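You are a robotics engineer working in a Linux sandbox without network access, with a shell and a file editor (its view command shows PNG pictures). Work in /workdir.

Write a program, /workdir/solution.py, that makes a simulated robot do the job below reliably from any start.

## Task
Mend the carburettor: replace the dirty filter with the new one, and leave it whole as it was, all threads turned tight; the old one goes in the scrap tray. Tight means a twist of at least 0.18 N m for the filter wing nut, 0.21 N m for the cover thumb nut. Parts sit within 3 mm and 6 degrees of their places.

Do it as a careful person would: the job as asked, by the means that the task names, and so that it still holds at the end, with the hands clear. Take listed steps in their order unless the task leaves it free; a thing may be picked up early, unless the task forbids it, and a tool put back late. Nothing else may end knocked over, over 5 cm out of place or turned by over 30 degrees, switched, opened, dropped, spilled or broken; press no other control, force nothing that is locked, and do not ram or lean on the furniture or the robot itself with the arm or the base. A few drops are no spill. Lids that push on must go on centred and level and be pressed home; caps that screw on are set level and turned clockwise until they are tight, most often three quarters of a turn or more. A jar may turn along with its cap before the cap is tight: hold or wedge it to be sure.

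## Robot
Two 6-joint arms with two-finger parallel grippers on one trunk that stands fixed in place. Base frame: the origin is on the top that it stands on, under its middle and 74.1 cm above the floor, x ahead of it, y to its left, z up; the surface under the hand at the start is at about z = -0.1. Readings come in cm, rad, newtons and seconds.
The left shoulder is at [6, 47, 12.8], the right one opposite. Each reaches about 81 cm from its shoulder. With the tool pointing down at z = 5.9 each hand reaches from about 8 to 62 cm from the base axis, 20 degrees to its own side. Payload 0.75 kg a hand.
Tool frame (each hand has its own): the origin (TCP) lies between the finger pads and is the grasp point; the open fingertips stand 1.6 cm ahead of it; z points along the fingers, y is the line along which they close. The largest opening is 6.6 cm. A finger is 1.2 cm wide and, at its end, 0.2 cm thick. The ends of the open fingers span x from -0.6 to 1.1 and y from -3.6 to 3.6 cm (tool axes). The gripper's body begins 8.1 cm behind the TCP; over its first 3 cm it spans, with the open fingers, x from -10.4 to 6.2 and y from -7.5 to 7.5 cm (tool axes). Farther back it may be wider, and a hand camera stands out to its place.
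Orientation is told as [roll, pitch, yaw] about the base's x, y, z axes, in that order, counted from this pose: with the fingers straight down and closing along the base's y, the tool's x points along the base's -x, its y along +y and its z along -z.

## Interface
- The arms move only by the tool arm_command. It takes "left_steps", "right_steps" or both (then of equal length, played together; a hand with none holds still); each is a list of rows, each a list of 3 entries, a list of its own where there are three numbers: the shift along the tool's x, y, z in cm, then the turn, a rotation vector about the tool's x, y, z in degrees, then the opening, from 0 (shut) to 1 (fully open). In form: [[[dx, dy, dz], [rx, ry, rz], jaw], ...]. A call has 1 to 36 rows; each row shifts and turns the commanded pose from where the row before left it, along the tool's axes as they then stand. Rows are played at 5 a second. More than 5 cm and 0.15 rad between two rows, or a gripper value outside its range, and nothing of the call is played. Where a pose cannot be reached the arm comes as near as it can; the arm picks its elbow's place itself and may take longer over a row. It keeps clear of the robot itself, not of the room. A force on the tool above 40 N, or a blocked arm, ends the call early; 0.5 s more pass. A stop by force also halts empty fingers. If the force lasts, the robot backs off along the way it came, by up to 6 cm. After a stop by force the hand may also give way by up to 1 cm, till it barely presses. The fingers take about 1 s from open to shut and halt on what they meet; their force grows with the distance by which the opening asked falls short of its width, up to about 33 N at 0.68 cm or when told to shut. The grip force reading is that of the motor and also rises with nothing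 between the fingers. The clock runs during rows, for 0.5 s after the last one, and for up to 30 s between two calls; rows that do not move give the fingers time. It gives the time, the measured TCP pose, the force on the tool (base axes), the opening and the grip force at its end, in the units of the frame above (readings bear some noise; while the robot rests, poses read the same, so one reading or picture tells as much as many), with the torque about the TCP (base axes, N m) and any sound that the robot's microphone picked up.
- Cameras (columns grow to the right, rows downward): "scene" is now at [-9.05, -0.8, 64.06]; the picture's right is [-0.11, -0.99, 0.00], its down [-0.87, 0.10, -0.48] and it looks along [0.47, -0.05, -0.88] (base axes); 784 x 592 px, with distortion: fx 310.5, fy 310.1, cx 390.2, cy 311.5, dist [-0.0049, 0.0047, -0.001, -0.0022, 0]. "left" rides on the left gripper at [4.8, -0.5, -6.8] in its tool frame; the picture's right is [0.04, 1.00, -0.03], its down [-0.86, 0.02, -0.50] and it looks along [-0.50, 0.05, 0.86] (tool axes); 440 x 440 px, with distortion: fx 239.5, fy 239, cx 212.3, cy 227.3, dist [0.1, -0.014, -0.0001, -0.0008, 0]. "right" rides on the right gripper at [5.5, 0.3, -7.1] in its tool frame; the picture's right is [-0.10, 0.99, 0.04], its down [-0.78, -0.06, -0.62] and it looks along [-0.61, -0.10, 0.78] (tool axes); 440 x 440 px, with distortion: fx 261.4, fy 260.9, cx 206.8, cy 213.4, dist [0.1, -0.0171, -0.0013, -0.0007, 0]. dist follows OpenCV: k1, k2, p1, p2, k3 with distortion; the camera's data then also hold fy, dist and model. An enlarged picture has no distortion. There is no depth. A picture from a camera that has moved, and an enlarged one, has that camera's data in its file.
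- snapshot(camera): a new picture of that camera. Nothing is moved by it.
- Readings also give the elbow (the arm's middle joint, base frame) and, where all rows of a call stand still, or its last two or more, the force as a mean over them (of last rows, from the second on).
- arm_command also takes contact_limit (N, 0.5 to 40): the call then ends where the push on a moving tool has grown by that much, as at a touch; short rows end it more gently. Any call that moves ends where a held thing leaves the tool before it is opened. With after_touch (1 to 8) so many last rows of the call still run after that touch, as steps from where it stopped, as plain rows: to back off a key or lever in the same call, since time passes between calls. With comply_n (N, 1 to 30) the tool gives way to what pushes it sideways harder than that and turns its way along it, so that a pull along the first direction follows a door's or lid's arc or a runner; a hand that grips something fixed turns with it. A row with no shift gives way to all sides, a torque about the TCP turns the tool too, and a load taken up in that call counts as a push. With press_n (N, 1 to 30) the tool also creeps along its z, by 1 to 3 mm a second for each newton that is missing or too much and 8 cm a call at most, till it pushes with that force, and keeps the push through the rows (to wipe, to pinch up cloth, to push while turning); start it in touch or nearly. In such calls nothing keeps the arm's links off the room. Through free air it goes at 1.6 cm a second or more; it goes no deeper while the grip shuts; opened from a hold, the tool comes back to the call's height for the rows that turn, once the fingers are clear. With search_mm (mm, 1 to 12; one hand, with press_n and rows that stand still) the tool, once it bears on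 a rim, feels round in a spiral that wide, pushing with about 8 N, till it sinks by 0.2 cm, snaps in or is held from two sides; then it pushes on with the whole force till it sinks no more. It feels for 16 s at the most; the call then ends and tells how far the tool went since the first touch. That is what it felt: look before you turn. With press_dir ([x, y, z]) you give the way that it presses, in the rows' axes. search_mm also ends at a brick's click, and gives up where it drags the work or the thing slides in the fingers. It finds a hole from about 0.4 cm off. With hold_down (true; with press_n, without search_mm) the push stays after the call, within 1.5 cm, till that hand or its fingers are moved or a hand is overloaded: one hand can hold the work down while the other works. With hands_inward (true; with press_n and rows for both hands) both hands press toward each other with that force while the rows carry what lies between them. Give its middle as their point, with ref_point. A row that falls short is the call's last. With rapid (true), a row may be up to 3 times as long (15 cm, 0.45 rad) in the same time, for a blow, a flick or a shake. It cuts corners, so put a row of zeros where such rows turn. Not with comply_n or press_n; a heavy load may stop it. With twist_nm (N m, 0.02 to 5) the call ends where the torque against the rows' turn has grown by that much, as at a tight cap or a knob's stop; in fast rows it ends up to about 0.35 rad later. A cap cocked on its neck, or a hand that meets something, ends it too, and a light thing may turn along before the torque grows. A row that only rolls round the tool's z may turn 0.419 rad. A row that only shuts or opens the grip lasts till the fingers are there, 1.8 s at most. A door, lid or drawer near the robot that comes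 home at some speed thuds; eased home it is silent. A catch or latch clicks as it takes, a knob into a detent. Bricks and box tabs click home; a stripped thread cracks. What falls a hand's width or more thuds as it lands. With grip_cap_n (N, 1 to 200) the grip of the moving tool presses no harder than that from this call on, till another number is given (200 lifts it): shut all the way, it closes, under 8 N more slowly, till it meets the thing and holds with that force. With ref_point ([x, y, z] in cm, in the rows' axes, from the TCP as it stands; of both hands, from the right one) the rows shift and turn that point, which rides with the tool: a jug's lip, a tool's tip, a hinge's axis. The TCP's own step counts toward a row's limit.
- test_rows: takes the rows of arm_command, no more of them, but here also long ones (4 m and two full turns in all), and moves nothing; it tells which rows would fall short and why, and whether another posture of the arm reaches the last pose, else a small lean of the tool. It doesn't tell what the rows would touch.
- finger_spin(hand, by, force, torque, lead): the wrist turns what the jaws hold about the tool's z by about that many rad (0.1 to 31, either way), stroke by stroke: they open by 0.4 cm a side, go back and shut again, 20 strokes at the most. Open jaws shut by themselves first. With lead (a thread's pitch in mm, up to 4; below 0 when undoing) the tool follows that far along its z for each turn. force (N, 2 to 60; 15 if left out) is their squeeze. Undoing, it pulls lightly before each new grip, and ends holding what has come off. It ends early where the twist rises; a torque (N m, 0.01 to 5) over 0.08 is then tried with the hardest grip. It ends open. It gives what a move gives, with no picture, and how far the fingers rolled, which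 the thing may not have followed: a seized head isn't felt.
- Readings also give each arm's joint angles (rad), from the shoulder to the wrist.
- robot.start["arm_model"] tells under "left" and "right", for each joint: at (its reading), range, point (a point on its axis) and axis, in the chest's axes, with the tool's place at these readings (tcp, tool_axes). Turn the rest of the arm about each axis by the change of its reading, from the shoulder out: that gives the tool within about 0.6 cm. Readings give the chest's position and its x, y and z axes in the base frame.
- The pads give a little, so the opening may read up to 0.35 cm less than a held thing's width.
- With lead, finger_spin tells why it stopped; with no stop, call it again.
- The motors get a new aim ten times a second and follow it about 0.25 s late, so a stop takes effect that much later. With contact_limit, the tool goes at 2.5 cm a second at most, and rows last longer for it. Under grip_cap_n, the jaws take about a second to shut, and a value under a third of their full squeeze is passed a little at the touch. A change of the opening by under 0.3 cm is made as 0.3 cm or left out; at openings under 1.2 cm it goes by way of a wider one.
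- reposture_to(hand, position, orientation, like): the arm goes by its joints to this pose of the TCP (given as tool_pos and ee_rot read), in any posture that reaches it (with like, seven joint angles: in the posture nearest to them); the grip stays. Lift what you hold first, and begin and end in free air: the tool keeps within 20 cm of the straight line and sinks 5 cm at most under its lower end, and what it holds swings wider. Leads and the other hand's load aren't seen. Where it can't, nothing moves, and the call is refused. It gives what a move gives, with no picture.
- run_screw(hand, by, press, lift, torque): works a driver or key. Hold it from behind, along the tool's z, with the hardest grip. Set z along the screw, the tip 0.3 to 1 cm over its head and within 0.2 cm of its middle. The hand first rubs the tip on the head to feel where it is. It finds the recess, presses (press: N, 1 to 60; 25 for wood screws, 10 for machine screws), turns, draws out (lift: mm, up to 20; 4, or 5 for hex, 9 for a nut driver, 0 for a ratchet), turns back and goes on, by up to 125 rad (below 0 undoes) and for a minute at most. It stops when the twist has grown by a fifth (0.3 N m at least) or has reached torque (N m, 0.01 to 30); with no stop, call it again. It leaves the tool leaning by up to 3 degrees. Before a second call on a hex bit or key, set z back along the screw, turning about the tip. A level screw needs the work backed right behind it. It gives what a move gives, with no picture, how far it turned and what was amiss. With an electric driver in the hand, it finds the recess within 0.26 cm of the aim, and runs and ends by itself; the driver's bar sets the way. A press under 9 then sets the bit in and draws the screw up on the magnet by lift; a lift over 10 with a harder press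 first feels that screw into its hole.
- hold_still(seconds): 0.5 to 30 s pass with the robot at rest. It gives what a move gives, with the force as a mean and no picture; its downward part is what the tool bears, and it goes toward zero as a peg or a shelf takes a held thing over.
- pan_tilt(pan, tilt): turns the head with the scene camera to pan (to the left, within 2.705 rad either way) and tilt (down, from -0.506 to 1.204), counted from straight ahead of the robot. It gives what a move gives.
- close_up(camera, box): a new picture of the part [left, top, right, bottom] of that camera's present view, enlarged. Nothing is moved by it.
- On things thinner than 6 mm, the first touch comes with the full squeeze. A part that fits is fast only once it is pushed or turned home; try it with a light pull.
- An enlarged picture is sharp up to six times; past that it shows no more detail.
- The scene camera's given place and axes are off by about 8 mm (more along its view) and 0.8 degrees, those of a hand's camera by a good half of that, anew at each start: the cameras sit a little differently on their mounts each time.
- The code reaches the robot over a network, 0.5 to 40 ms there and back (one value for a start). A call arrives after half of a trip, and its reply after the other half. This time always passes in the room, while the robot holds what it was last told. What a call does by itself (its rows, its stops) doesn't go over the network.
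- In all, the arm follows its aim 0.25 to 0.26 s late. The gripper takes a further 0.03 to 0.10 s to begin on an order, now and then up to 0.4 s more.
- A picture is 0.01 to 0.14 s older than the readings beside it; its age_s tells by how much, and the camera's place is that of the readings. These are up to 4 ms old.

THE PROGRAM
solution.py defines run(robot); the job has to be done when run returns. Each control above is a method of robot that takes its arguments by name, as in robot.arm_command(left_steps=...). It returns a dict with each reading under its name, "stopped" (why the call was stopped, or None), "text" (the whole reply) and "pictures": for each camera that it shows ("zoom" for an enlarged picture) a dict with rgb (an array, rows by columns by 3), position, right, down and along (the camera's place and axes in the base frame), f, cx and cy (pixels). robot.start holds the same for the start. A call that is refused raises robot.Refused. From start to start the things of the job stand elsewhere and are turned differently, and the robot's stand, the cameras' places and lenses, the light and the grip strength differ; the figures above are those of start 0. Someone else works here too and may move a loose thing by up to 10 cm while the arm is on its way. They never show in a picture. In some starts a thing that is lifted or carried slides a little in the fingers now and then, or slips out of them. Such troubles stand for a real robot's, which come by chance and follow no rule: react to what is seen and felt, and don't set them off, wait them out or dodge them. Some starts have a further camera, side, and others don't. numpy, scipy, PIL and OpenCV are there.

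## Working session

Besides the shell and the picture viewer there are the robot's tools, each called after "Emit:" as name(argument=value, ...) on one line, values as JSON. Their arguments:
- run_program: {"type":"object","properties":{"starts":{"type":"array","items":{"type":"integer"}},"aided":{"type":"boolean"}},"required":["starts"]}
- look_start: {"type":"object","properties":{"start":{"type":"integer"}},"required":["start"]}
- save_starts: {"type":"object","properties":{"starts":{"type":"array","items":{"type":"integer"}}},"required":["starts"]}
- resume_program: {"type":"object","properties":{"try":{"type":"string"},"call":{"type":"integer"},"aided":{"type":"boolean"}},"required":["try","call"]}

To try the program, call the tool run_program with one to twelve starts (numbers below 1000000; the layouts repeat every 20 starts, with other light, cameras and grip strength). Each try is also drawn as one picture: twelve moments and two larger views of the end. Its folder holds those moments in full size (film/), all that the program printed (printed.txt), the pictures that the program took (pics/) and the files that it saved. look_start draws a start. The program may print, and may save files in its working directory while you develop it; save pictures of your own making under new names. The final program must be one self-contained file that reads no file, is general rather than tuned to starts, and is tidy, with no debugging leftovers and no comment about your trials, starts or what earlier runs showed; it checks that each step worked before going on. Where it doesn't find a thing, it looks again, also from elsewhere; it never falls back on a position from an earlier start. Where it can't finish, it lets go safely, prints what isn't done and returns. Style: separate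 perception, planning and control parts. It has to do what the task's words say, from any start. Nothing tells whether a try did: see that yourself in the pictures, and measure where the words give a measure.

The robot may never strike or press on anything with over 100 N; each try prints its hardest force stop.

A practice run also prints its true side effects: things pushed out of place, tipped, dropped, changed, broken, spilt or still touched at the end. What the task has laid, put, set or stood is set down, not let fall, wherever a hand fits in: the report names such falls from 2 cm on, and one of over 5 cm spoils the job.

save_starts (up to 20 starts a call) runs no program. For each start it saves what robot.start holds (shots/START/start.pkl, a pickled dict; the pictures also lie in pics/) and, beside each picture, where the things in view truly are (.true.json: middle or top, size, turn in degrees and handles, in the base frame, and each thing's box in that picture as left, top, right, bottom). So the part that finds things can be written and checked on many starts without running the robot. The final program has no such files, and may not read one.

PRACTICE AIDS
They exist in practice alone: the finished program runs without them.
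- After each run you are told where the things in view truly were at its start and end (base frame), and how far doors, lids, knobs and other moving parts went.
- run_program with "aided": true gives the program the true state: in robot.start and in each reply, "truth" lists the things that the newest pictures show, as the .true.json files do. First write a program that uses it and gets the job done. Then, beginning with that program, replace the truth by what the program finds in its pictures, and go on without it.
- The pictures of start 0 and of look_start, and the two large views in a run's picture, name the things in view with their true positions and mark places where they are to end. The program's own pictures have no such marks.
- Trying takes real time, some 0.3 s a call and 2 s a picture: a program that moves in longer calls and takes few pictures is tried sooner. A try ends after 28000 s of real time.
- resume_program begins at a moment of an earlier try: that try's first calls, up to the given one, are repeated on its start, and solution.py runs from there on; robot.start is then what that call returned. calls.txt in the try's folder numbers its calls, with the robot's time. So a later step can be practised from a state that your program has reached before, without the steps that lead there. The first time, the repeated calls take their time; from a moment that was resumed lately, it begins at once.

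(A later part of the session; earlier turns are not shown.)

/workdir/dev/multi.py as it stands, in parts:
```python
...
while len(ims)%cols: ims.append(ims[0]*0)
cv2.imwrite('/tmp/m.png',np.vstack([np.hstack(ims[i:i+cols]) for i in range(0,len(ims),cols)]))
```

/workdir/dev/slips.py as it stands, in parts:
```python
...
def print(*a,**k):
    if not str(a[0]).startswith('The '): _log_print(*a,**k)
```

Emit:
run_program(starts=[1041,1042,1043,1044,1045,1046,1047,1048,1049,1050,1051,1052])

```text
start 1041: the program ran to its end; ended at 1212 s after 791 calls; force stops 0; side effects: none; picture: runs/071_start1041/film.png
truly, at the start (base frame, cm): new filter middle [32.0, -2.8, 2.4], turned 103.0 degrees; filter cover middle [27.9, 12.6, 12.9], turned -83.0 degrees; cover thumb nut middle [27.9, 12.6, 18.5], turned 136.0 degrees; scrap tray top [25.8, -15.5, -0.1], turned -65.0 degrees; scrap tray middle [25.8, -15.5, 1.1], turned -65.0 degrees; leaflet middle [49.1, 25.4, 12.8], turned -79.0 degrees
truly, at the end (base frame, cm): new filter middle [28.0, 12.6, 11.2], turned 150.0 degrees; filter cover middle [28.0, 12.6, 12.9], turned -83.0 degrees; cover thumb nut middle [27.9, 12.6, 18.3], turned 25.0 degrees; dirty filter middle [27.3, -16.1, 2.8], turned -97.0 degrees; scrap tray top [25.9, -15.6, -0.1], turned -65.0 degrees; leaflet middle [49.1, 25.4, 12.8], turned -79.0 degrees; scrap tray middle [25.9, -15.6, 1.1], turned -65.0 degrees
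The wing nut is tight: it bore a twist of 0.44 N m.
The thumb nut is tight: it bore a twist of 0.45 N m.
Done.

start 1042: the program ran to its end; ended at 1075 s after 628 calls; force stops 0; side effects: none; picture: runs/071_start1042/film.png
truly, at the start (base frame, cm): new filter middle [29.7, -1.9, 2.3], turned -44.0 degrees; filter cover middle [18.1, 6.9, 12.9], turned -86.0 degrees; cover thumb nut middle [18.1, 6.9, 18.3], turned -86.0 degrees; scrap tray top [21.4, -15.1, -0.2], turned 180.0 degrees; leaflet middle [48.8, 12.1, 12.7], turned -90.0 degrees; scrap tray middle [21.4, -15.1, 1.0], turned 180.0 degrees
truly, at the end (base frame, cm): new filter middle [18.2, 6.8, 11.1], turned -56.0 degrees; filter cover middle [18.1, 6.8, 12.8], turned 15.0 degrees; cover thumb nut middle [18.1, 6.9, 18.2], turned 115.0 degrees; dirty filter middle [22.1, -15.2, 2.7], turned -90.0 degrees; scrap tray top [21.4, -15.3, -0.2], turned 180.0 degrees
The wing nut is tight: it bore a twist of 0.37 N m.
The thumb nut is tight: it bore a twist of 0.41 N m.
Done.

start 1043: the program ran to its end; ended at 1205 s after 758 calls; force stops 0; side effects: none; picture: runs/071_start1043/film.png
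truly, at the start (base frame, cm): new filter middle [20.4, 6.4, 2.2], turned 52.0 degrees; filter cover middle [30.2, 13.1, 12.7], turned -85.0 degrees; cover thumb nut middle [30.2, 13.1, 18.1], turned -85.0 degrees; scrap tray top [32.5, -11.8, -0.3], turned -171.0 degrees; leaflet middle [53.0, 1.7, 12.6], turned -88.0 degrees
truly, at the end (base frame, cm): new filter middle [30.2, 13.1, 11.0], turned 110.0 degrees; filter cover middle [30.3, 13.1, 12.7], turned -85.0 degrees; cover thumb nut middle [30.2, 13.1, 18.1], turned 173.0 degrees; dirty filter middle [31.9, -12.1, 2.6], turned -97.0 degrees
The wing nut is tight: it bore a twist of 0.45 N m.
The thumb nut is tight: it bore a twist of 0.41 N m.
Done.

start 1044: the program ran to its end; ended at 1227 s after 774 calls; force stops 0; side effects: none; picture: runs/071_start1044/film.png
truly, at the start (base frame, cm): new filter middle [33.1, -1.1, 2.2], turned -160.0 degrees; filter cover middle [32.7, 11.5, 12.7], turned -87.0 degrees; cover thumb nut middle [32.7, 11.5, 18.1], turned 28.0 degrees; scrap tray top [25.2, -19.3, -0.3], turned -85.0 degrees; scrap tray middle [25.2, -19.3, 0.9], turned -85.0 degrees; leaflet middle [56.1, 19.6, 12.6], turned -78.0 degrees
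truly, at the end (base frame, cm): new filter middle [32.7, 11.4, 11.0], turned 87.0 degrees; filter cover middle [32.7, 11.4, 12.7], turned -87.0 degrees; cover thumb nut middle [32.7, 11.5, 18.1], turned -45.0 degrees; dirty filter middle [24.3, -19.9, 2.6], turned -109.0 degrees; scrap tray middle [25.2, -19.3, 0.9], turned -85.0 degrees; leaflet middle [56.1, 19.6, 12.6], turned -78.0 degrees
The wing nut is tight: it bore a twist of 0.38 N m.
The thumb nut is tight: it bore a twist of 0.43 N m.
Done.

start 1045: the program ran to its end; ended at 1158 s after 711 calls; force stops 0; side effects: none; picture: runs/071_start1045/film.png
truly, at the start (base frame, cm): new filter middle [30.7, -8.7, 2.6], turned 88.0 degrees; filter cover middle [28.4, 9.1, 13.1], turned -89.0 degrees; cover thumb nut middle [28.4, 9.1, 18.7], turned 148.0 degrees; scrap tray top [20.7, -21.4, 0.1], turned -95.0 degrees; scrap tray middle [20.7, -21.4, 1.3], turned -95.0 degrees; leaflet middle [60.2, 0.6, 13.0], turned -86.0 degrees
truly, at the end (base frame, cm): new filter middle [28.5, 9.0, 11.4], turned 95.0 degrees; filter cover middle [28.5, 9.1, 13.1], turned -90.0 degrees; cover thumb nut middle [28.4, 9.1, 18.5], turned 101.0 degrees; dirty filter middle [20.4, -21.1, 3.0], turned -136.0 degrees; scrap tray middle [20.8, -21.3, 1.3], turned -95.0 degrees
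The wing nut is tight: it bore a twist of 0.38 N m.
The thumb nut is tight: it bore a twist of 0.36 N m.
Done.

start 1046: the program ran to its end; ended at 1256 s after 791 calls; force stops 0; side effects: none; picture: runs/071_start1046/film.png
truly, at the start (base frame, cm): new filter middle [32.5, -6.6, 2.4], turned -30.0 degrees; filter cover middle [22.9, 12.1, 12.9], turned -89.0 degrees; cover thumb nut middle [22.9, 12.1, 18.3], turned -89.0 degrees; scrap tray top [18.4, -17.0, -0.1], turned -94.0 degrees; scrap tray middle [18.4, -17.0, 1.1], turned -94.0 degrees; leaflet middle [49.9, 3.2, 12.8], turned -85.0 degrees
truly, at the end (base frame, cm): new filter middle [22.8, 12.0, 11.2], turned -50.0 degrees; filter cover middle [22.9, 12.1, 12.9], turned -89.0 degrees; cover thumb nut middle [22.9, 12.1, 18.3], turned 166.0 degrees; dirty filter middle [19.0, -17.5, 2.8], turned -83.0 degrees; scrap tray top [18.5, -17.2, -0.1], turned -94.0 degrees; scrap tray middle [18.5, -17.2, 1.1], turned -94.0 degrees
The wing nut is tight: it bore a twist of 0.43 N m.
The thumb nut is tight: it bore a twist of 0.40 N m.
Done.

start 1047: the program ran to its end; ended at 1325 s after 798 calls; force stops 0; side effects: none; picture: runs/071_start1047/film.png
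truly, at the start (base frame, cm): new filter middle [24.2, 3.3, 2.1], turned -90.0 degrees; filter cover middle [29.1, 12.2, 12.6], turned -83.0 degrees; cover thumb nut middle [29.1, 12.2, 18.1], turned 156.0 degrees; scrap tray top [27.5, -18.4, -0.4], turned -79.0 degrees; scrap tray middle [27.5, -18.4, 0.8], turned -79.0 degrees; leaflet middle [56.8, 2.7, 12.5], turned -89.0 degrees
truly, at the end (base frame, cm): new filter middle [29.1, 12.1, 10.9], turned -15.0 degrees; filter cover middle [29.1, 12.3, 12.6], turned -77.0 degrees; cover thumb nut middle [29.1, 12.2, 18.0], turned 81.0 degrees; dirty filter middle [27.2, -18.0, 2.5], turned -79.0 degrees; scrap tray top [27.6, -18.7, -0.4], turned -79.0 degrees; scrap tray middle [27.6, -18.7, 0.8], turned -79.0 degrees
Trouble: the dirty filter does not come to stand
The wing nut is tight: it bore a twist of 0.35 N m.
The thumb nut is tight: it bore a twist of 0.42 N m.
Done.

start 1048: the program ran to its end; ended at 1325 s after 838 calls; force stops 0; side effects: none; picture: runs/071_start1048/film.png
truly, at the start (base frame, cm): new filter middle [37.3, -25.4, 2.6], turned -153.0 degrees; filter cover middle [29.7, -1.1, 13.1], turned -96.0 degrees; cover thumb nut middle [29.7, -1.1, 18.6], turned -146.0 degrees; scrap tray top [18.4, -30.8, 0.1], turned -106.0 degrees; scrap tray middle [18.4, -30.8, 1.3], turned -106.0 degrees
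truly, at the end (base frame, cm): new filter middle [29.8, -1.1, 11.4], turned 137.0 degrees; filter cover middle [29.7, -1.1, 13.1], turned -98.0 degrees; cover thumb nut middle [29.7, -1.1, 18.5], turned 155.0 degrees; dirty filter middle [17.7, -31.2, 3.0], turned 20.0 degrees; scrap tray top [18.4, -30.8, 0.1], turned -106.0 degrees; scrap tray middle [18.4, -30.8, 1.3], turned -106.0 degrees
Trouble: the new filter is not where it was
The wing nut is tight: it bore a twist of 0.35 N m.
The thumb nut is tight: it bore a twist of 0.37 N m.
Done.

start 1049: the program ran to its end; ended at 1208 s after 726 calls; force stops 0; side effects: none; picture: runs/071_start1049/film.png
truly, at the start (base frame, cm): new filter middle [30.1, -7.2, 2.7], turned 85.0 degrees; filter cover middle [24.6, 12.0, 13.2], turned -93.0 degrees; cover thumb nut middle [24.6, 12.0, 18.7], turned -10.0 degrees; scrap tray top [15.8, -19.3, 0.2], turned -102.0 degrees; scrap tray middle [15.8, -19.3, 1.4], turned -102.0 degrees; leaflet middle [53.6, 8.5, 13.1], turned -96.0 degrees
truly, at the end (base frame, cm): new filter middle [24.5, 12.0, 11.5], turned 90.0 degrees; filter cover middle [24.6, 11.9, 13.2], turned -93.0 degrees; cover thumb nut middle [24.6, 12.0, 18.6], turned -148.0 degrees; dirty filter middle [16.1, -19.6, 3.1], turned -92.0 degrees; scrap tray top [15.8, -19.4, 0.2], turned -102.0 degrees; scrap tray middle [15.8, -19.4, 1.4], turned -102.0 degrees
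The wing nut is tight: it bore a twist of 0.37 N m.
The thumb nut is tight: it bore a twist of 0.42 N m.
Done.

start 1050: the program ran to its end; ended at 1285 s after 752 calls; force stops 0; side effects: none; picture: runs/071_start1050/film.png
truly, at the start (base frame, cm): new filter middle [31.0, 4.5, 2.1], turned 163.0 degrees; filter cover middle [20.6, 7.1, 12.6], turned -92.0 degrees; cover thumb nut middle [20.6, 7.1, 18.2], turned 145.0 degrees; scrap tray top [14.9, -8.4, -0.4], turned 109.0 degrees; leaflet middle [49.0, -1.1, 12.5], turned -83.0 degrees; scrap tray middle [14.9, -8.4, 0.8], turned 109.0 degrees
truly, at the end (base frame, cm): new filter middle [20.6, 7.0, 10.9], turned 113.0 degrees; filter cover middle [20.7, 7.0, 12.6], turned -90.0 degrees; cover thumb nut middle [20.6, 7.1, 18.0], turned 99.0 degrees; dirty filter middle [15.0, -9.3, 2.5], turned -138.0 degrees; scrap tray top [14.9, -8.4, -0.4], turned 109.0 degrees
The wing nut is tight: it bore a twist of 0.39 N m.
The thumb nut is tight: it bore a twist of 0.45 N m.
Done.

start 1051: the program ran to its end; ended at 1236 s after 772 calls; force stops 0; side effects: none; picture: runs/071_start1051/film.png
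truly, at the start (base frame, cm): new filter middle [18.1, 7.8, 2.8], turned 167.0 degrees; filter cover middle [29.2, 11.8, 13.3], turned -83.0 degrees; cover thumb nut middle [29.2, 11.8, 18.8], turned 98.0 degrees; scrap tray top [38.1, -11.5, 0.3], turned 63.0 degrees; leaflet middle [57.5, 19.6, 13.1], turned -82.0 degrees
truly, at the end (base frame, cm): filter cover middle [29.1, 11.8, 13.3], turned -94.0 degrees; cover thumb nut middle [29.2, 11.8, 18.7], turned 79.0 degrees; dirty filter middle [37.8, -12.3, 3.2], turned -89.0 degrees; scrap tray top [38.2, -11.6, 0.3], turned 63.0 degrees; leaflet middle [57.5, 19.6, 13.1], turned -82.0 degrees
The wing nut is tight: it bore a twist of 0.40 N m.
Trouble: the fingers missed the cover
The thumb nut is tight: it bore a twist of 0.38 N m.
Done.

start 1052: the program ran to its end; ended at 1294 s after 786 calls; force stops 0; side effects: none; picture: runs/071_start1052/film.png
truly, at the start (base frame, cm): new filter middle [3.0, 13.8, 2.3], turned -144.0 degrees; filter cover middle [11.5, 5.3, 12.8], turned -90.0 degrees; cover thumb nut middle [11.5, 5.3, 18.3], turned 54.0 degrees; scrap tray top [3.7, -25.0, -0.2], turned -90.0 degrees; leaflet middle [37.9, 4.6, 12.6], turned -90.0 degrees; scrap tray middle [3.7, -25.0, 1.0], turned -90.0 degrees
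truly, at the end (base frame, cm): filter cover middle [11.6, 5.3, 12.8], turned -91.0 degrees; cover thumb nut middle [11.5, 5.3, 18.2], turned 10.0 degrees; dirty filter middle [3.4, -24.1, 2.7], turned -18.0 degrees
The wing nut is tight: it bore a twist of 0.39 N m.
The thumb nut is tight: it bore a twist of 0.42 N m.
Done.
```

View /workdir/runs/071_start1042/film.png

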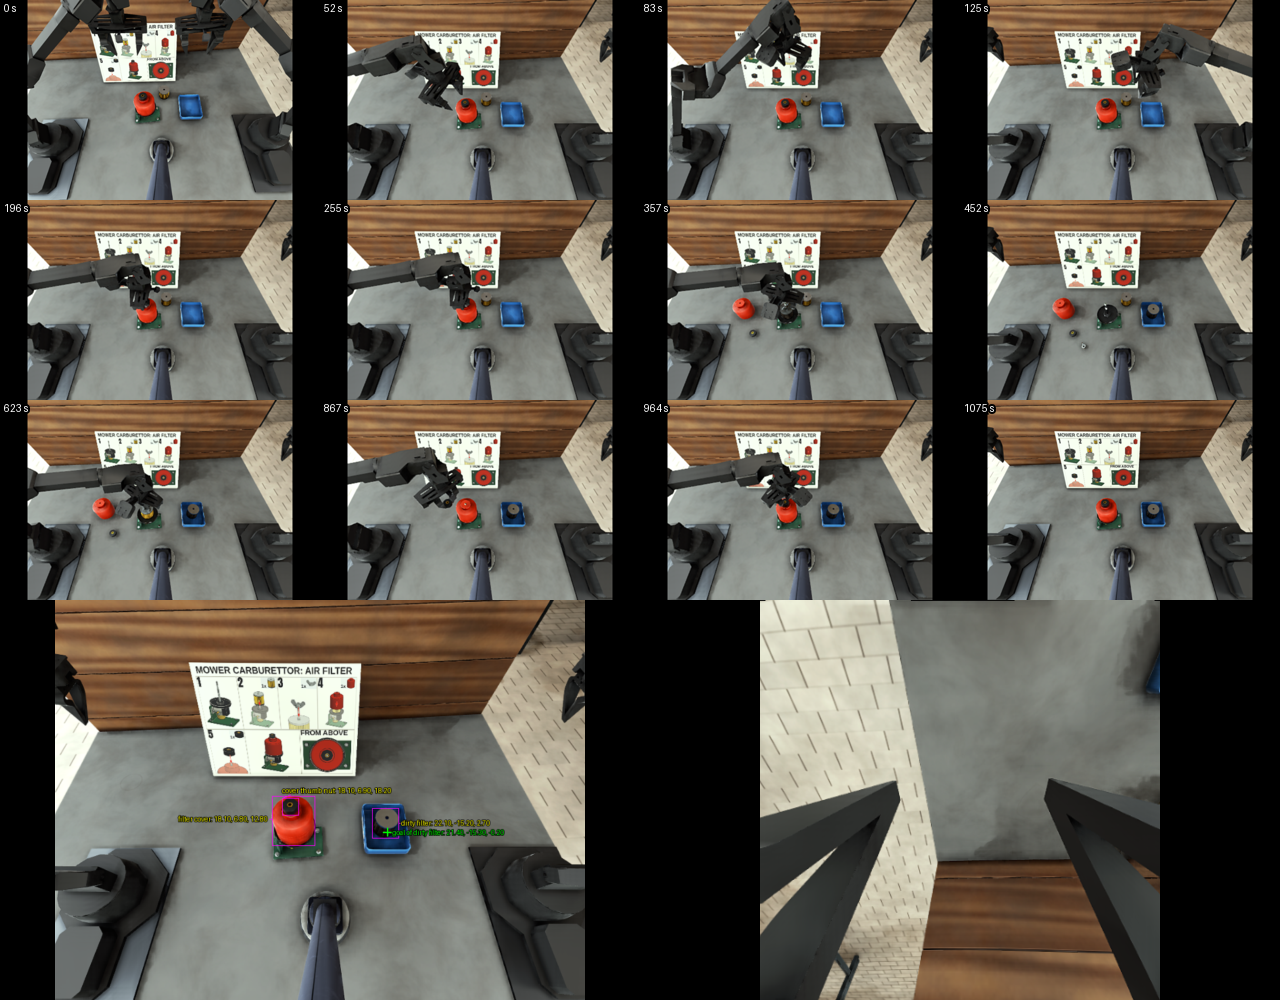

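```bash
cd /workdir && ls runs/071_start1047 runs/071_start1047/film; ls runs/071_start1047/pics | wc -l; head -c 600 runs/071_start1047/calls.txt; ls runs/071_start1047/pics | grep png | tr '\n' ' '
```

```text
runs/071_start1047:
calls.txt
film
film.png
pics
printed.txt
solution.py

runs/071_start1047/film:
00_0s.png
01_47s.png
02_105s.png
03_156s.png
04_228s.png
05_328s.png
06_404s.png
07_564s.png
08_781s.png
09_971s.png
10_1140s.png
11_1325s.png
130
1 0.8 s reposture_to
2 5.5 s arm_command
3 6.2 s reposture_to
4 12.9 s arm_command
5 14.0 s pan_tilt
6 14.0 s close_up
7 16.3 s close_up
8 23.7 s arm_command
9 23.7 s close_up
10 29.4 s arm_command
11 29.4 s close_up
12 32.8 s arm_command
13 32.8 s close_up
14 39.4 s arm_command
15 39.4 s close_up
16 47.5 s arm_command
17 50.8 s arm_command
18 50.8 s close_up
19 59.0 s arm_command
20 66.7 s arm_command
21 71.3 s arm_command
22 71.3 s close_up
23 79.6 s arm_command
24 81.5 s arm_command
25 81.5 s close_up
26 89.0 s arm_command
27 89.0 s close_up
28 97.4 s arm_command
29 105.3 s arm_command
30 1000_left.png 000_right.png 000_scene.png 000_side.png 008_zoom.png 009_zoom.png 012_zoom.png 015_zoom.png 017_zoom.png 020_zoom.png 024_zoom.png 030_zoom.png 034_zoom.png 037_zoom.png 043_zoom.png 069_zoom.png 071_zoom.png 074_zoom.png 076_zoom.png 079_zoom.png 081_zoom.png 085_zoom.png 086_zoom.png 089_zoom.png 168_zoom.png 181_zoom.png 188_zoom.png 202_zoom.png 347_zoom.png 359_zoom.png 367_zoom.png 368_zoom.png 370_zoom.png 384_zoom.png 385_zoom.png 386_zoom.png 387_zoom.png 388_zoom.png 391_zoom.png 392_zoom.png 394_zoom.png 412_zoom.png 415_zoom.png 418_zoom.png 427_zoom.png 458_zoom.png 463_zoom.png 466_zoom.png 476_zoom.png 495_zoom.png 505_zoom.png 635_zoom.png 637_zoom.png 643_zoom.png 689_zoom.png 694_zoom.png 696_zoom.png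 708_zoom.png 724_zoom.png 732_zoom.png 749_zoom.png 760_zoom.png 850_zoom.png 852_zoom.png 853_zoom.png 
```

```bash
cd /workdir && cat > /tmp/m.py <<'E'
import sys,cv2,numpy as np
run=sys.argv[1]; cols=int(sys.argv[2]); S=int(sys.argv[3]); ims=[]
for n in sys.argv[4:]:
    im=cv2.imread(f'/workdir/runs/{run}/pics/{int(n):03d}_zoom.png'); k=S/max(im.shape[:2]); im=cv2.resize(im,None,fx=k,fy=k,interpolation=cv2.INTER_AREA)
    t=np.zeros((S,S,3),np.uint8); t[:im.shape[0],:im.shape[1]]=im[:S,:S]; cv2.putText(t,n,(3,16),0,0.55,(0,255,0),2); ims.append(t)
while len(ims)%cols: ims.append(ims[0]*0)
cv2.imwrite('/tmp/m.png',np.vstack([np.hstack(ims[i:i+cols]) for i in range(0,len(ims),cols)]))
E
python /tmp/m.py 071_start1047 5 260 359 367 368 370 384 388 391 392 394 412; cp /tmp/m.png /tmp/m1.png; ls runs/071_start1051/pics | grep png | tail -24 | tr '\n' ' '; ls runs/071_start1048/pics | grep png | sed -n 28,50p | tr '\n' ' '
```

```text
412_zoom.png 455_zoom.png 460_zoom.png 462_zoom.png 472_zoom.png 492_zoom.png 502_zoom.png 637_zoom.png 639_zoom.png 646_zoom.png 647_zoom.png 648_zoom.png 649_zoom.png 651_zoom.png 658_zoom.png 694_zoom.png 699_zoom.png 701_zoom.png 709_zoom.png 721_zoom.png 731_zoom.png 823_zoom.png 825_zoom.png 826_zoom.png 220_zoom.png 234_zoom.png 386_zoom.png 400_zoom.png 407_zoom.png 408_zoom.png 410_zoom.png 426_zoom.png 429_zoom.png 432_zoom.png 437_zoom.png 438_zoom.png 439_zoom.png 440_zoom.png 441_zoom.png 442_zoom.png 444_zoom.png 446_zoom.png 453_zoom.png 501_zoom.png 506_zoom.png 508_zoom.png 522_zoom.png 
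```

View /tmp/m1.png

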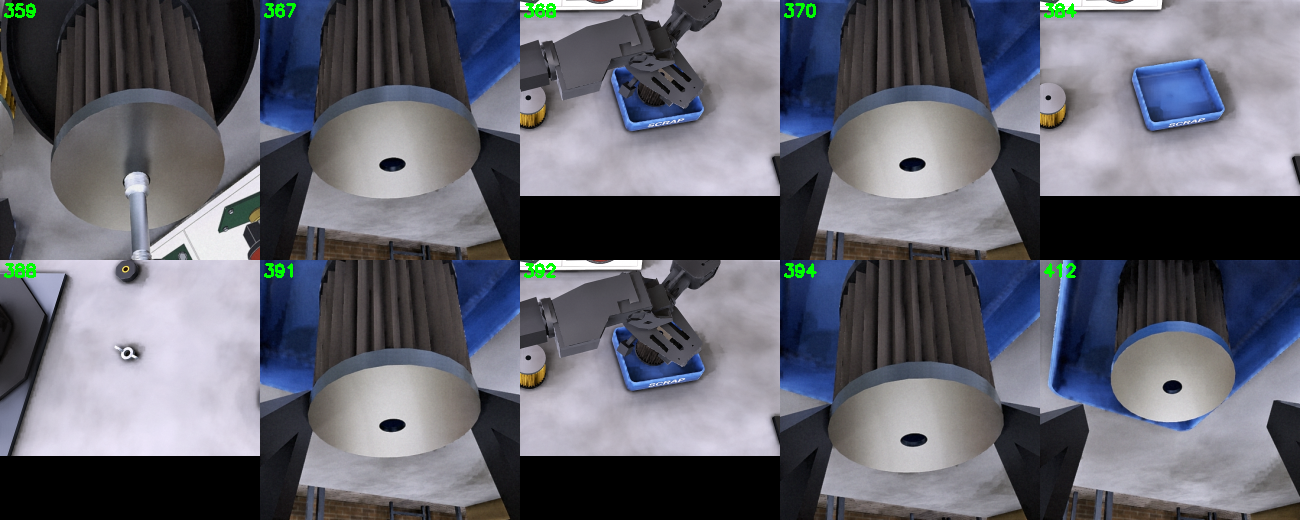

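```bash
cd /workdir && awk '$1>=322 && $1<=385' runs/071_start1047/calls.txt | awk '{printf "%s:%s:%s ", $1,$2,substr($4,1,5)}'; echo; python /tmp/m.py 071_start1051 4 320 637 639 646 647 648 649 651 658; cp /tmp/m.png /tmp/m2.png
```

```text
322:555.0:arm_c 323:555.7:arm_c 324:557.5:arm_c 325:563.6:arm_c 326:570.3:arm_c 327:570.3:close 328:570.4:close 329:571.7:arm_c 330:571.7:close 331:572.5:arm_c 332:573.3:arm_c 333:574.0:arm_c 334:574.7:arm_c 335:575.4:arm_c 336:576.3:arm_c 337:577.3:arm_c 338:578.2:arm_c 339:580.4:arm_c 340:581.7:arm_c 341:589.6:arm_c 342:596.3:arm_c 343:596.3:close 344:596.8:close 345:597.0:close 346:597.7:close 347:597.9:close 348:607.9:arm_c 349:614.4:arm_c 350:614.4:close 351:614.5:close 352:615.7:arm_c 353:615.7:close 354:616.5:arm_c 355:617.2:arm_c 356:618.0:arm_c 357:618.7:arm_c 358:619.5:arm_c 359:620.2:arm_c 360:620.9:arm_c 361:621.6:arm_c 362:622.3:arm_c 363:623.0:arm_c 364:623.7:arm_c 365:624.4:arm_c 366:625.4:arm_c 367:626.1:arm_c 368:627.6:arm_c 369:629.5:arm_c 370:629.5:close 371:638.2:arm_c 372:644.3:arm_c 373:644.3:close 374:652.8:arm_c 375:655.5:arm_c 376:655.5:close 377:657.7:arm_c 378:658.6:arm_c 379:659.3:arm_c 380:660.1:arm_c 381:661.5:arm_c 382:663.6:arm_c 383:670.7:arm_c 384:670.7:close 385:671.5:arm_c 
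```

View /tmp/m2.png

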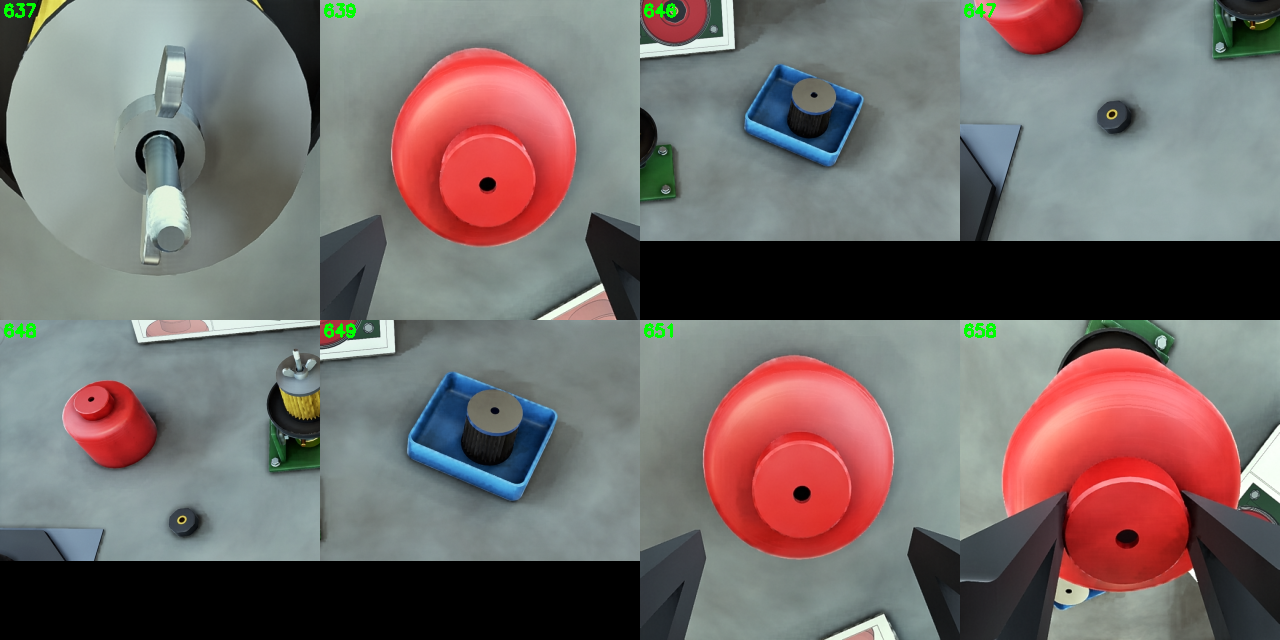

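```bash
cd /workdir && cat > solution.py <<'E'
def run(robot):
    s=robot.start
    print({k:s[k] for k in ('left_tool_pos','left_ft_force','left_finger_gap','left_grip_force','stopped') if k in s})
    r=robot.hold_still(seconds=1.5)
    print({k:r[k] for k in ('left_tool_pos','left_ft_force','left_finger_gap','left_grip_force') if k in r})
    r=robot.snapshot(camera='left')
    print([(t['name'],t.get('centre'),t.get('tilt')) for t in r.get('truth',[])])
E
awk '$4=="close_up"{printf "%s:%s ", $1,$2}' runs/071_start1051/calls.txt | tr ' ' '\n' | tail -18 | tr '\n' ' '; echo; awk '$1>=594 && $1<=612' runs/071_start1051/calls.txt | awk '{printf "%s:%s:%s ", $1,$2,substr($4,1,5)}'
```

```text
458:720.8 588:937.5 590:942.5 597:956.1 598:956.5 599:957.2 600:957.3 602:961.4 608:975.1 644:1000.6 649:1005.5 651:1010.4 658:1033.1 670:1041.1 680:1069.1 769:1228.8 771:1235.2 772:1235.6 
594:950.3:arm_c 595:951.8:arm_c 596:956.1:arm_c 597:956.1:close 598:956.5:close 599:957.2:close 600:957.3:close 601:961.4:arm_c 602:961.4:close 603:963.9:arm_c 604:964.8:arm_c 605:966.5:arm_c 606:968.6:arm_c 607:975.1:arm_c 608:975.1:close 609:975.9:arm_c 610:976.6:arm_c 611:977.3:arm_c 612:978.0:arm_c 
```

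Emit:
resume_program(try="071_start1047", call=338, aided=true)

```text
start 1047: the program ran to its end; ended at 580 s after 2 calls; force stops 0; side effects: af old is still touched; picture: runs/072_start1047/film.png
truly, at the start (base frame, cm): new filter middle [24.2, 3.3, 2.1], turned -90.0 degrees; filter cover middle [29.1, 12.2, 12.6], turned -83.0 degrees; cover thumb nut middle [29.1, 12.2, 18.1], turned 156.0 degrees; scrap tray top [27.5, -18.4, -0.4], turned -79.0 degrees; scrap tray middle [27.5, -18.4, 0.8], turned -79.0 degrees; leaflet middle [56.8, 2.7, 12.5], turned -89.0 degrees
truly, at the end (base frame, cm): new filter middle [24.2, 3.3, 2.1], turned -90.0 degrees; filter cover middle [29.4, 35.8, 3.8], turned -47.0 degrees; filter wing nut middle [5.3, 24.2, 0.0], turned -113.0 degrees; cover thumb nut middle [17.3, 26.9, 0.0], turned 80.0 degrees; dirty filter middle [27.3, -18.2, 2.5], turned -79.0 degrees; scrap tray top [27.5, -18.6, -0.4], turned -79.0 degrees; scrap tray middle [27.5, -18.6, 0.8], turned -79.0 degrees; leaflet middle [56.8, 2.7, 12.5], turned -89.0 degrees
{'left_tool_pos': [27.63, -17.14, 5.74], 'left_ft_force': [1.2, -7.6, 10.5], 'left_finger_gap': 5.52, 'left_grip_force': 15.6, 'stopped': None}
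{'left_tool_pos': [27.64, -17.17, 5.74], 'left_ft_force': [1.8, -6.6, 11.2], 'left_finger_gap': 5.52, 'left_grip_force': 16.2}
[('new filter', [24.2, 3.3, 2.1], 0), ('filter cover', [29.4, 35.8, 3.8], 0), ('cover thumb nut', [17.3, 26.9, 0.0], 0), ('dirty filter', [27.3, -18.2, 2.5], 0), ('scrap tray', None, None), ('scrap tray', [27.5, -18.6, 0.8], 0), ('leaflet', [56.8, 2.7, 12.5], 0)]
```

Emit:
resume_program(try="071_start1051", call=592, aided=true)

```text
start 1051: the program ran to its end; ended at 948 s after 2 calls; force stops 0; side effects: af cover is still touched; picture: runs/073_start1051/film.png
truly, at the start (base frame, cm): new filter middle [18.1, 7.8, 2.8], turned 167.0 degrees; filter cover middle [29.2, 11.8, 13.3], turned -83.0 degrees; cover thumb nut middle [29.2, 11.8, 18.8], turned 98.0 degrees; scrap tray top [38.1, -11.5, 0.3], turned 63.0 degrees; leaflet middle [57.5, 19.6, 13.1], turned -82.0 degrees
truly, at the end (base frame, cm): new filter middle [29.3, 11.8, 11.6], turned 123.0 degrees; filter cover middle [29.9, 38.4, 4.5], turned -58.0 degrees; filter wing nut middle [29.2, 11.8, 15.3], turned 117.0 degrees; cover thumb nut middle [17.5, 26.6, 0.7], turned 76.0 degrees; dirty filter middle [37.8, -12.3, 3.2], turned -89.0 degrees; scrap tray top [38.2, -11.6, 0.3], turned 63.0 degrees; leaflet middle [57.5, 19.6, 13.1], turned -82.0 degrees
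{'left_tool_pos': [29.48, 32.48, 9.23], 'left_ft_force': [0.4, -1.7, 3.2], 'left_finger_gap': 6.6, 'left_grip_force': 0.0, 'stopped': None}
{'left_tool_pos': [29.46, 32.49, 9.08], 'left_ft_force': [-0.1, -1.0, 3.9], 'left_finger_gap': 6.6, 'left_grip_force': 0.0}
[('new filter', [29.3, 11.8, 11.6], 0), ('filter cover', [29.9, 38.4, 4.5], 0), ('cover thumb nut', [17.5, 26.6, 0.7], 0), ('scrap tray', None, None), ('leaflet', [57.5, 19.6, 13.1], 0)]
```

```bash
cd /workdir && awk '$1>=586 && $1<=597' runs/071_start1051/calls.txt | awk '{printf "%s:%s:%s ", $1,$2,substr($4,1,5)}'
```

```text
586:934.5:arm_c 587:937.5:arm_c 588:937.5:close 589:942.5:arm_c 590:942.5:close 591:944.9:arm_c 592:945.8:arm_c 593:948.1:arm_c 594:950.3:arm_c 595:951.8:arm_c 596:956.1:arm_c 597:956.1:close 
```

```bash
cd /workdir && cat solution.py | head -8 && md5sum backup/final_071.py
```

```text
def run(robot):
    s=robot.start
    print({k:s[k] for k in ('left_tool_pos','left_ft_force','left_finger_gap','left_grip_force','stopped') if k in s})
    r=robot.hold_still(seconds=1.5)
    print({k:r[k] for k in ('left_tool_pos','left_ft_force','left_finger_gap','left_grip_force') if k in r})
    r=robot.snapshot(camera='left')
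    print([(t['name'],t.get('centre'),t.get('tilt')) for t in r.get('truth',[])])
a4842f546cbe0eb696056a92e7b566e6  backup/final_071.py
```

Emit:
resume_program(try="071_start1051", call=593, aided=true)

```text
start 1051: the program ran to its end; ended at 950 s after 2 calls; force stops 0; side effects: af cover is still touched; picture: runs/074_start1051/film.png
truly, at the start (base frame, cm): new filter middle [18.1, 7.8, 2.8], turned 167.0 degrees; filter cover middle [29.2, 11.8, 13.3], turned -83.0 degrees; cover thumb nut middle [29.2, 11.8, 18.8], turned 98.0 degrees; scrap tray top [38.1, -11.5, 0.3], turned 63.0 degrees; leaflet middle [57.5, 19.6, 13.1], turned -82.0 degrees
truly, at the end (base frame, cm): new filter middle [29.3, 11.8, 11.6], turned 123.0 degrees; filter cover middle [29.1, 36.9, 5.4], turned -58.0 degrees; filter wing nut middle [29.2, 11.8, 15.3], turned 117.0 degrees; cover thumb nut middle [17.5, 26.6, 0.7], turned 76.0 degrees; dirty filter middle [37.8, -12.3, 3.2], turned -89.0 degrees; scrap tray top [38.2, -11.6, 0.3], turned 63.0 degrees; leaflet middle [57.5, 19.6, 13.1], turned -82.0 degrees
{'left_tool_pos': [29.65, 32.63, 9.28], 'left_ft_force': [-1.5, 0.3, 6.2], 'left_finger_gap': 0.0, 'left_grip_force': 0.7, 'stopped': None}
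{'left_tool_pos': [29.63, 32.63, 9.28], 'left_ft_force': [-1.6, 0.9, 6.5], 'left_finger_gap': 0.0, 'left_grip_force': 0.2}
[('new filter', [29.3, 11.8, 11.6], 0), ('filter cover', [29.1, 36.9, 5.4], 16), ('filter wing nut', [29.2, 11.8, 15.3], 0), ('cover thumb nut', [17.5, 26.6, 0.7], 0), ('dirty filter', [37.8, -12.3, 3.2], 0), ('scrap tray', None, None), ('leaflet', [57.5, 19.6, 13.1], 0)]
```

```bash
cd /workdir && cp backup/final_071.py solution.py && md5sum solution.py && cat src/*.py | md5sum
```

```text
a4842f546cbe0eb696056a92e7b566e6  solution.py
a4842f546cbe0eb696056a92e7b566e6  -
```

Emit:
run_program(starts=[1053,1054,1055,1056,1057,1058,1059,1060,1063,1068,1072,1076])

```text
start 1053: the program ran to its end; ended at 1207 s after 736 calls; force stops 0; side effects: none; picture: runs/075_start1053/film.png
truly, at the start (base frame, cm): new filter middle [26.7, -5.1, 2.7], turned 150.0 degrees; filter cover middle [22.2, 8.0, 13.2], turned -93.0 degrees; cover thumb nut middle [22.2, 8.0, 18.7], turned 76.0 degrees; scrap tray top [12.9, -23.5, 0.2], turned -104.0 degrees; scrap tray middle [12.9, -23.5, 1.4], turned -104.0 degrees; leaflet middle [50.3, 10.4, 13.0], turned -82.0 degrees
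truly, at the end (base frame, cm): new filter middle [22.2, 7.9, 11.5], turned 129.0 degrees; filter cover middle [22.2, 7.9, 13.2], turned -92.0 degrees; cover thumb nut middle [22.2, 8.0, 18.6], turned -61.0 degrees; dirty filter middle [12.3, -23.9, 3.1], turned -33.0 degrees; scrap tray top [12.9, -23.4, 0.2], turned -104.0 degrees; scrap tray middle [12.9, -23.4, 1.4], turned -104.0 degrees
The wing nut is tight: it bore a twist of 0.45 N m.
The thumb nut is tight: it bore a twist of 0.38 N m.
Done.

start 1054: the program ran to its end; ended at 1314 s after 782 calls; force stops 0; side effects: none; picture: runs/075_start1054/film.png
truly, at the start (base frame, cm): new filter middle [27.3, 16.9, 2.1], turned -161.0 degrees; filter cover middle [18.8, 12.0, 12.6], turned -88.0 degrees; cover thumb nut middle [18.8, 12.0, 18.1], turned 53.0 degrees; scrap tray top [12.8, -16.4, -0.4], turned -91.0 degrees; leaflet middle [43.9, 24.7, 12.5], turned -96.0 degrees
truly, at the end (base frame, cm): new filter middle [18.8, 12.0, 10.9], turned 103.0 degrees; filter cover middle [18.8, 11.9, 12.6], turned -87.0 degrees; cover thumb nut middle [18.8, 12.0, 18.0], turned 28.0 degrees; dirty filter middle [13.7, -17.0, 2.5], turned -101.0 degrees; scrap tray top [12.8, -16.4, -0.4], turned -91.0 degrees; leaflet middle [43.9, 24.7, 12.5], turned -96.0 degrees
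The wing nut is tight: it bore a twist of 0.39 N m.
The thumb nut is tight: it bore a twist of 0.39 N m.
Done.

start 1055: the program ran to its end; ended at 1265 s after 792 calls; force stops 0; side effects: none; picture: runs/075_start1055/film.png
truly, at the start (base frame, cm): new filter middle [31.8, -5.3, 2.6], turned -74.0 degrees; filter cover middle [31.4, 12.7, 13.1], turned -87.0 degrees; cover thumb nut middle [31.4, 12.7, 18.5], turned -87.0 degrees; scrap tray top [26.9, -16.8, 0.1], turned -101.0 degrees; scrap tray middle [26.9, -16.8, 1.3], turned -101.0 degrees; leaflet middle [54.3, 22.9, 13.0], turned -86.0 degrees
truly, at the end (base frame, cm): new filter middle [31.4, 12.8, 11.4], turned -41.0 degrees; filter cover middle [31.4, 12.7, 13.1], turned -87.0 degrees; cover thumb nut middle [31.4, 12.7, 18.5], turned 131.0 degrees; dirty filter middle [27.3, -17.6, 3.0], turned -86.0 degrees; scrap tray top [27.0, -17.0, 0.1], turned -101.0 degrees; leaflet middle [54.3, 22.9, 13.0], turned -86.0 degrees; scrap tray middle [27.0, -17.0, 1.3], turned -101.0 degrees
The wing nut is tight: it bore a twist of 0.39 N m.
The thumb nut is tight: it bore a twist of 0.38 N m.
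Done.

start 1056: the program ran to its end; ended at 1253 s after 775 calls; force stops 0; side effects: none; picture: runs/075_start1056/film.png
truly, at the start (base frame, cm): new filter middle [19.6, 5.6, 2.2], turned 162.0 degrees; filter cover middle [29.1, 10.8, 12.7], turned -94.0 degrees; cover thumb nut middle [29.1, 10.8, 18.2], turned 130.0 degrees; scrap tray top [18.4, -19.5, -0.3], turned -100.0 degrees; scrap tray middle [18.4, -19.5, 0.9], turned -100.0 degrees; leaflet middle [54.9, -3.1, 12.6], turned -95.0 degrees
truly, at the end (base frame, cm): new filter middle [29.0, 10.7, 11.0], turned -110.0 degrees; filter cover middle [29.1, 10.7, 12.7], turned -95.0 degrees; cover thumb nut middle [29.1, 10.8, 18.1], turned 21.0 degrees; dirty filter middle [18.0, -20.5, 2.6], turned -117.0 degrees; scrap tray top [18.4, -19.6, -0.3], turned -100.0 degrees; scrap tray middle [18.4, -19.6, 0.9], turned -100.0 degrees
The wing nut is tight: it bore a twist of 0.38 N m.
The thumb nut is tight: it bore a twist of 0.42 N m.
Done.

start 1057: the program ran to its end; ended at 1363 s after 815 calls; force stops 0; side effects: none; picture: runs/075_start1057/film.png
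truly, at the start (base frame, cm): new filter middle [35.5, -17.2, 2.8], turned 143.0 degrees; filter cover middle [21.4, 1.9, 13.3], turned -92.0 degrees; cover thumb nut middle [21.4, 1.9, 18.8], turned -29.0 degrees; scrap tray top [13.5, -28.6, 0.3], turned -104.0 degrees; scrap tray middle [13.5, -28.6, 1.5], turned -104.0 degrees
truly, at the end (base frame, cm): new filter middle [21.4, 1.9, 11.6], turned 117.0 degrees; filter cover middle [21.3, 1.9, 13.3], turned -86.0 degrees; cover thumb nut middle [21.4, 1.9, 18.7], turned -69.0 degrees; dirty filter middle [12.6, -28.8, 3.2], turned 148.0 degrees; scrap tray top [13.5, -28.6, 0.3], turned -104.0 degrees; scrap tray middle [13.5, -28.6, 1.5], turned -104.0 degrees
Trouble: the thumb nut slipped from the fingers
The wing nut is tight: it bore a twist of 0.38 N m.
Trouble: the cover slipped from the fingers
The thumb nut is tight: it bore a twist of 0.39 N m.
Done.

start 1058: the program ran to its end; ended at 1215 s after 790 calls; force stops 0; side effects: none; picture: runs/075_start1058/film.png
truly, at the start (base frame, cm): new filter middle [36.8, 0.6, 2.2], turned 41.0 degrees; filter cover middle [32.1, 12.5, 12.7], turned -87.0 degrees; cover thumb nut middle [32.1, 12.5, 18.1], turned 69.0 degrees; scrap tray top [27.5, -17.9, -0.3], turned -93.0 degrees; scrap tray middle [27.5, -17.9, 0.9], turned -93.0 degrees; leaflet middle [60.4, 11.3, 12.5], turned -76.0 degrees
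truly, at the end (base frame, cm): new filter middle [32.1, 12.5, 11.0], turned 23.0 degrees; filter cover middle [32.1, 12.5, 12.7], turned -94.0 degrees; cover thumb nut middle [32.1, 12.5, 18.1], turned -5.0 degrees; dirty filter middle [28.2, -18.8, 2.6], turned -85.0 degrees; scrap tray top [27.5, -17.9, -0.3], turned -93.0 degrees; scrap tray middle [27.5, -17.9, 0.9], turned -93.0 degrees
The wing nut is tight: it bore a twist of 0.39 N m.
The thumb nut is tight: it bore a twist of 0.41 N m.
Done.

start 1059: the program ran to its end; ended at 1211 s after 789 calls; force stops 0; side effects: none; picture: runs/075_start1059/film.png
truly, at the start (base frame, cm): new filter middle [19.4, -3.6, 2.2], turned 98.0 degrees; filter cover middle [24.0, 9.4, 12.7], turned -91.0 degrees; cover thumb nut middle [24.0, 9.4, 18.2], turned 120.0 degrees; scrap tray top [16.3, -22.4, -0.3], turned -105.0 degrees; scrap tray middle [16.3, -22.4, 0.9], turned -105.0 degrees; leaflet middle [52.0, 0.4, 12.5], turned -86.0 degrees
truly, at the end (base frame, cm): filter cover middle [24.1, 9.4, 12.7], turned -87.0 degrees; cover thumb nut middle [24.0, 9.4, 18.1], turned -13.0 degrees; dirty filter middle [17.2, -22.8, 2.6], turned -138.0 degrees; scrap tray top [16.4, -22.3, -0.3], turned -105.0 degrees; scrap tray middle [16.4, -22.3, 0.9], turned -105.0 degrees
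The wing nut is tight: it bore a twist of 0.39 N m.
The thumb nut is tight: it bore a twist of 0.47 N m.
Done.

start 1060: the program ran to its end; ended at 1211 s after 779 calls; force stops 0; side effects: none; picture: runs/075_start1060/film.png
truly, at the start (base frame, cm): new filter middle [17.5, 2.0, 2.8], turned 49.0 degrees; filter cover middle [30.7, 7.7, 13.3], turned -93.0 degrees; cover thumb nut middle [30.7, 7.7, 18.8], turned 178.0 degrees; scrap tray top [23.3, -22.6, 0.3], turned -91.0 degrees; leaflet middle [47.5, 7.2, 13.2], turned -96.0 degrees; scrap tray middle [23.3, -22.6, 1.5], turned -91.0 degrees
truly, at the end (base frame, cm): new filter middle [30.7, 7.7, 11.6], turned 107.0 degrees; filter cover middle [30.7, 7.6, 13.3], turned -94.0 degrees; cover thumb nut middle [30.7, 7.7, 18.7], turned 81.0 degrees; dirty filter middle [22.9, -22.2, 3.2], turned -145.0 degrees; scrap tray middle [23.5, -22.5, 1.5], turned -91.0 degrees
The wing nut is tight: it bore a twist of 0.38 N m.
The thumb nut is tight: it bore a twist of 0.44 N m.
Done.

start 1063: the program ran to its end; ended at 1236 s after 763 calls; force stops 0; side effects: none; picture: runs/075_start1063/film.png
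truly, at the start (base frame, cm): new filter middle [20.4, 6.4, 2.2], turned 52.0 degrees; filter cover middle [30.2, 13.1, 12.7], turned -85.0 degrees; cover thumb nut middle [30.2, 13.1, 18.1], turned -85.0 degrees; scrap tray top [32.5, -11.8, -0.3], turned -171.0 degrees; leaflet middle [53.0, 1.7, 12.6], turned -88.0 degrees; scrap tray middle [32.5, -11.8, 0.9], turned -171.0 degrees
truly, at the end (base frame, cm): new filter middle [30.3, 13.1, 11.0], turned 31.0 degrees; filter cover middle [30.3, 13.0, 12.7], turned -85.0 degrees; cover thumb nut middle [30.2, 13.1, 18.1], turned 171.0 degrees; dirty filter middle [31.7, -13.2, 2.6], turned -97.0 degrees; scrap tray top [32.5, -11.8, -0.3], turned -171.0 degrees
Trouble: the new filter is not where it was
The wing nut is tight: it bore a twist of 0.42 N m.
The thumb nut is tight: it bore a twist of 0.39 N m.
Done.

start 1068: the program ran to its end; ended at 1347 s after 878 calls; force stops 0; side effects: none; picture: runs/075_start1068/film.png
truly, at the start (base frame, cm): new filter middle [37.3, -25.3, 2.6], turned -153.0 degrees; filter cover middle [29.7, -1.1, 13.1], turned -96.0 degrees; cover thumb nut middle [29.7, -1.1, 18.6], turned -146.0 degrees; scrap tray top [18.4, -30.8, 0.1], turned -106.0 degrees; scrap tray middle [18.4, -30.8, 1.3], turned -106.0 degrees
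truly, at the end (base frame, cm): new filter middle [29.7, -1.1, 11.4], turned -136.0 degrees; filter cover middle [29.7, -1.0, 13.1], turned -100.0 degrees; cover thumb nut middle [29.7, -1.1, 18.5], turned 86.0 degrees; dirty filter middle [18.7, -30.7, 3.0], turned -149.0 degrees; scrap tray top [18.4, -30.7, 0.1], turned -106.0 degrees; scrap tray middle [18.4, -30.7, 1.3], turned -106.0 degrees
Trouble: the dirty filter slipped from the fingers
The wing nut is tight: it bore a twist of 0.36 N m.
The thumb nut is tight: it bore a twist of 0.39 N m.
Done.

start 1072: the program ran to its end; ended at 1310 s after 810 calls; force stops 0; side effects: none; picture: runs/075_start1072/film.png
truly, at the start (base frame, cm): new filter middle [3.0, 13.8, 2.3], turned -144.0 degrees; filter cover middle [11.5, 5.3, 12.8], turned -90.0 degrees; cover thumb nut middle [11.5, 5.3, 18.3], turned 54.0 degrees; scrap tray top [3.7, -25.0, -0.2], turned -90.0 degrees; leaflet middle [37.9, 4.6, 12.6], turned -90.0 degrees; scrap tray middle [3.7, -25.0, 1.0], turned -90.0 degrees
truly, at the end (base frame, cm): filter cover middle [11.4, 5.3, 12.8], turned -97.0 degrees; cover thumb nut middle [11.5, 5.3, 18.2], turned 13.0 degrees; dirty filter middle [4.0, -24.9, 2.7], turned 2.0 degrees
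Trouble: the cover slipped from the fingers
The wing nut is tight: it bore a twist of 0.35 N m.
The thumb nut is tight: it bore a twist of 0.40 N m.
Done.

start 1076: the program ran to its end; ended at 1235 s after 782 calls; force stops 0; side effects: none; picture: runs/075_start1076/film.png
truly, at the start (base frame, cm): new filter middle [19.6, 5.6, 2.2], turned 162.0 degrees; filter cover middle [29.1, 10.8, 12.7], turned -94.0 degrees; cover thumb nut middle [29.1, 10.8, 18.2], turned 130.0 degrees; scrap tray top [18.4, -19.5, -0.3], turned -100.0 degrees; scrap tray middle [18.4, -19.5, 0.9], turned -100.0 degrees; leaflet middle [54.9, -3.1, 12.6], turned -95.0 degrees
truly, at the end (base frame, cm): new filter middle [29.1, 10.7, 11.0], turned -124.0 degrees; filter cover middle [29.1, 10.8, 12.7], turned -95.0 degrees; cover thumb nut middle [29.1, 10.8, 18.1], turned 35.0 degrees; dirty filter middle [18.5, -19.8, 2.6], turned -96.0 degrees; scrap tray top [18.4, -19.6, -0.3], turned -100.0 degrees; scrap tray middle [18.4, -19.6, 0.9], turned -100.0 degrees
The wing nut is tight: it bore a twist of 0.39 N m.
The thumb nut is tight: it bore a twist of 0.43 N m.
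Done.
```

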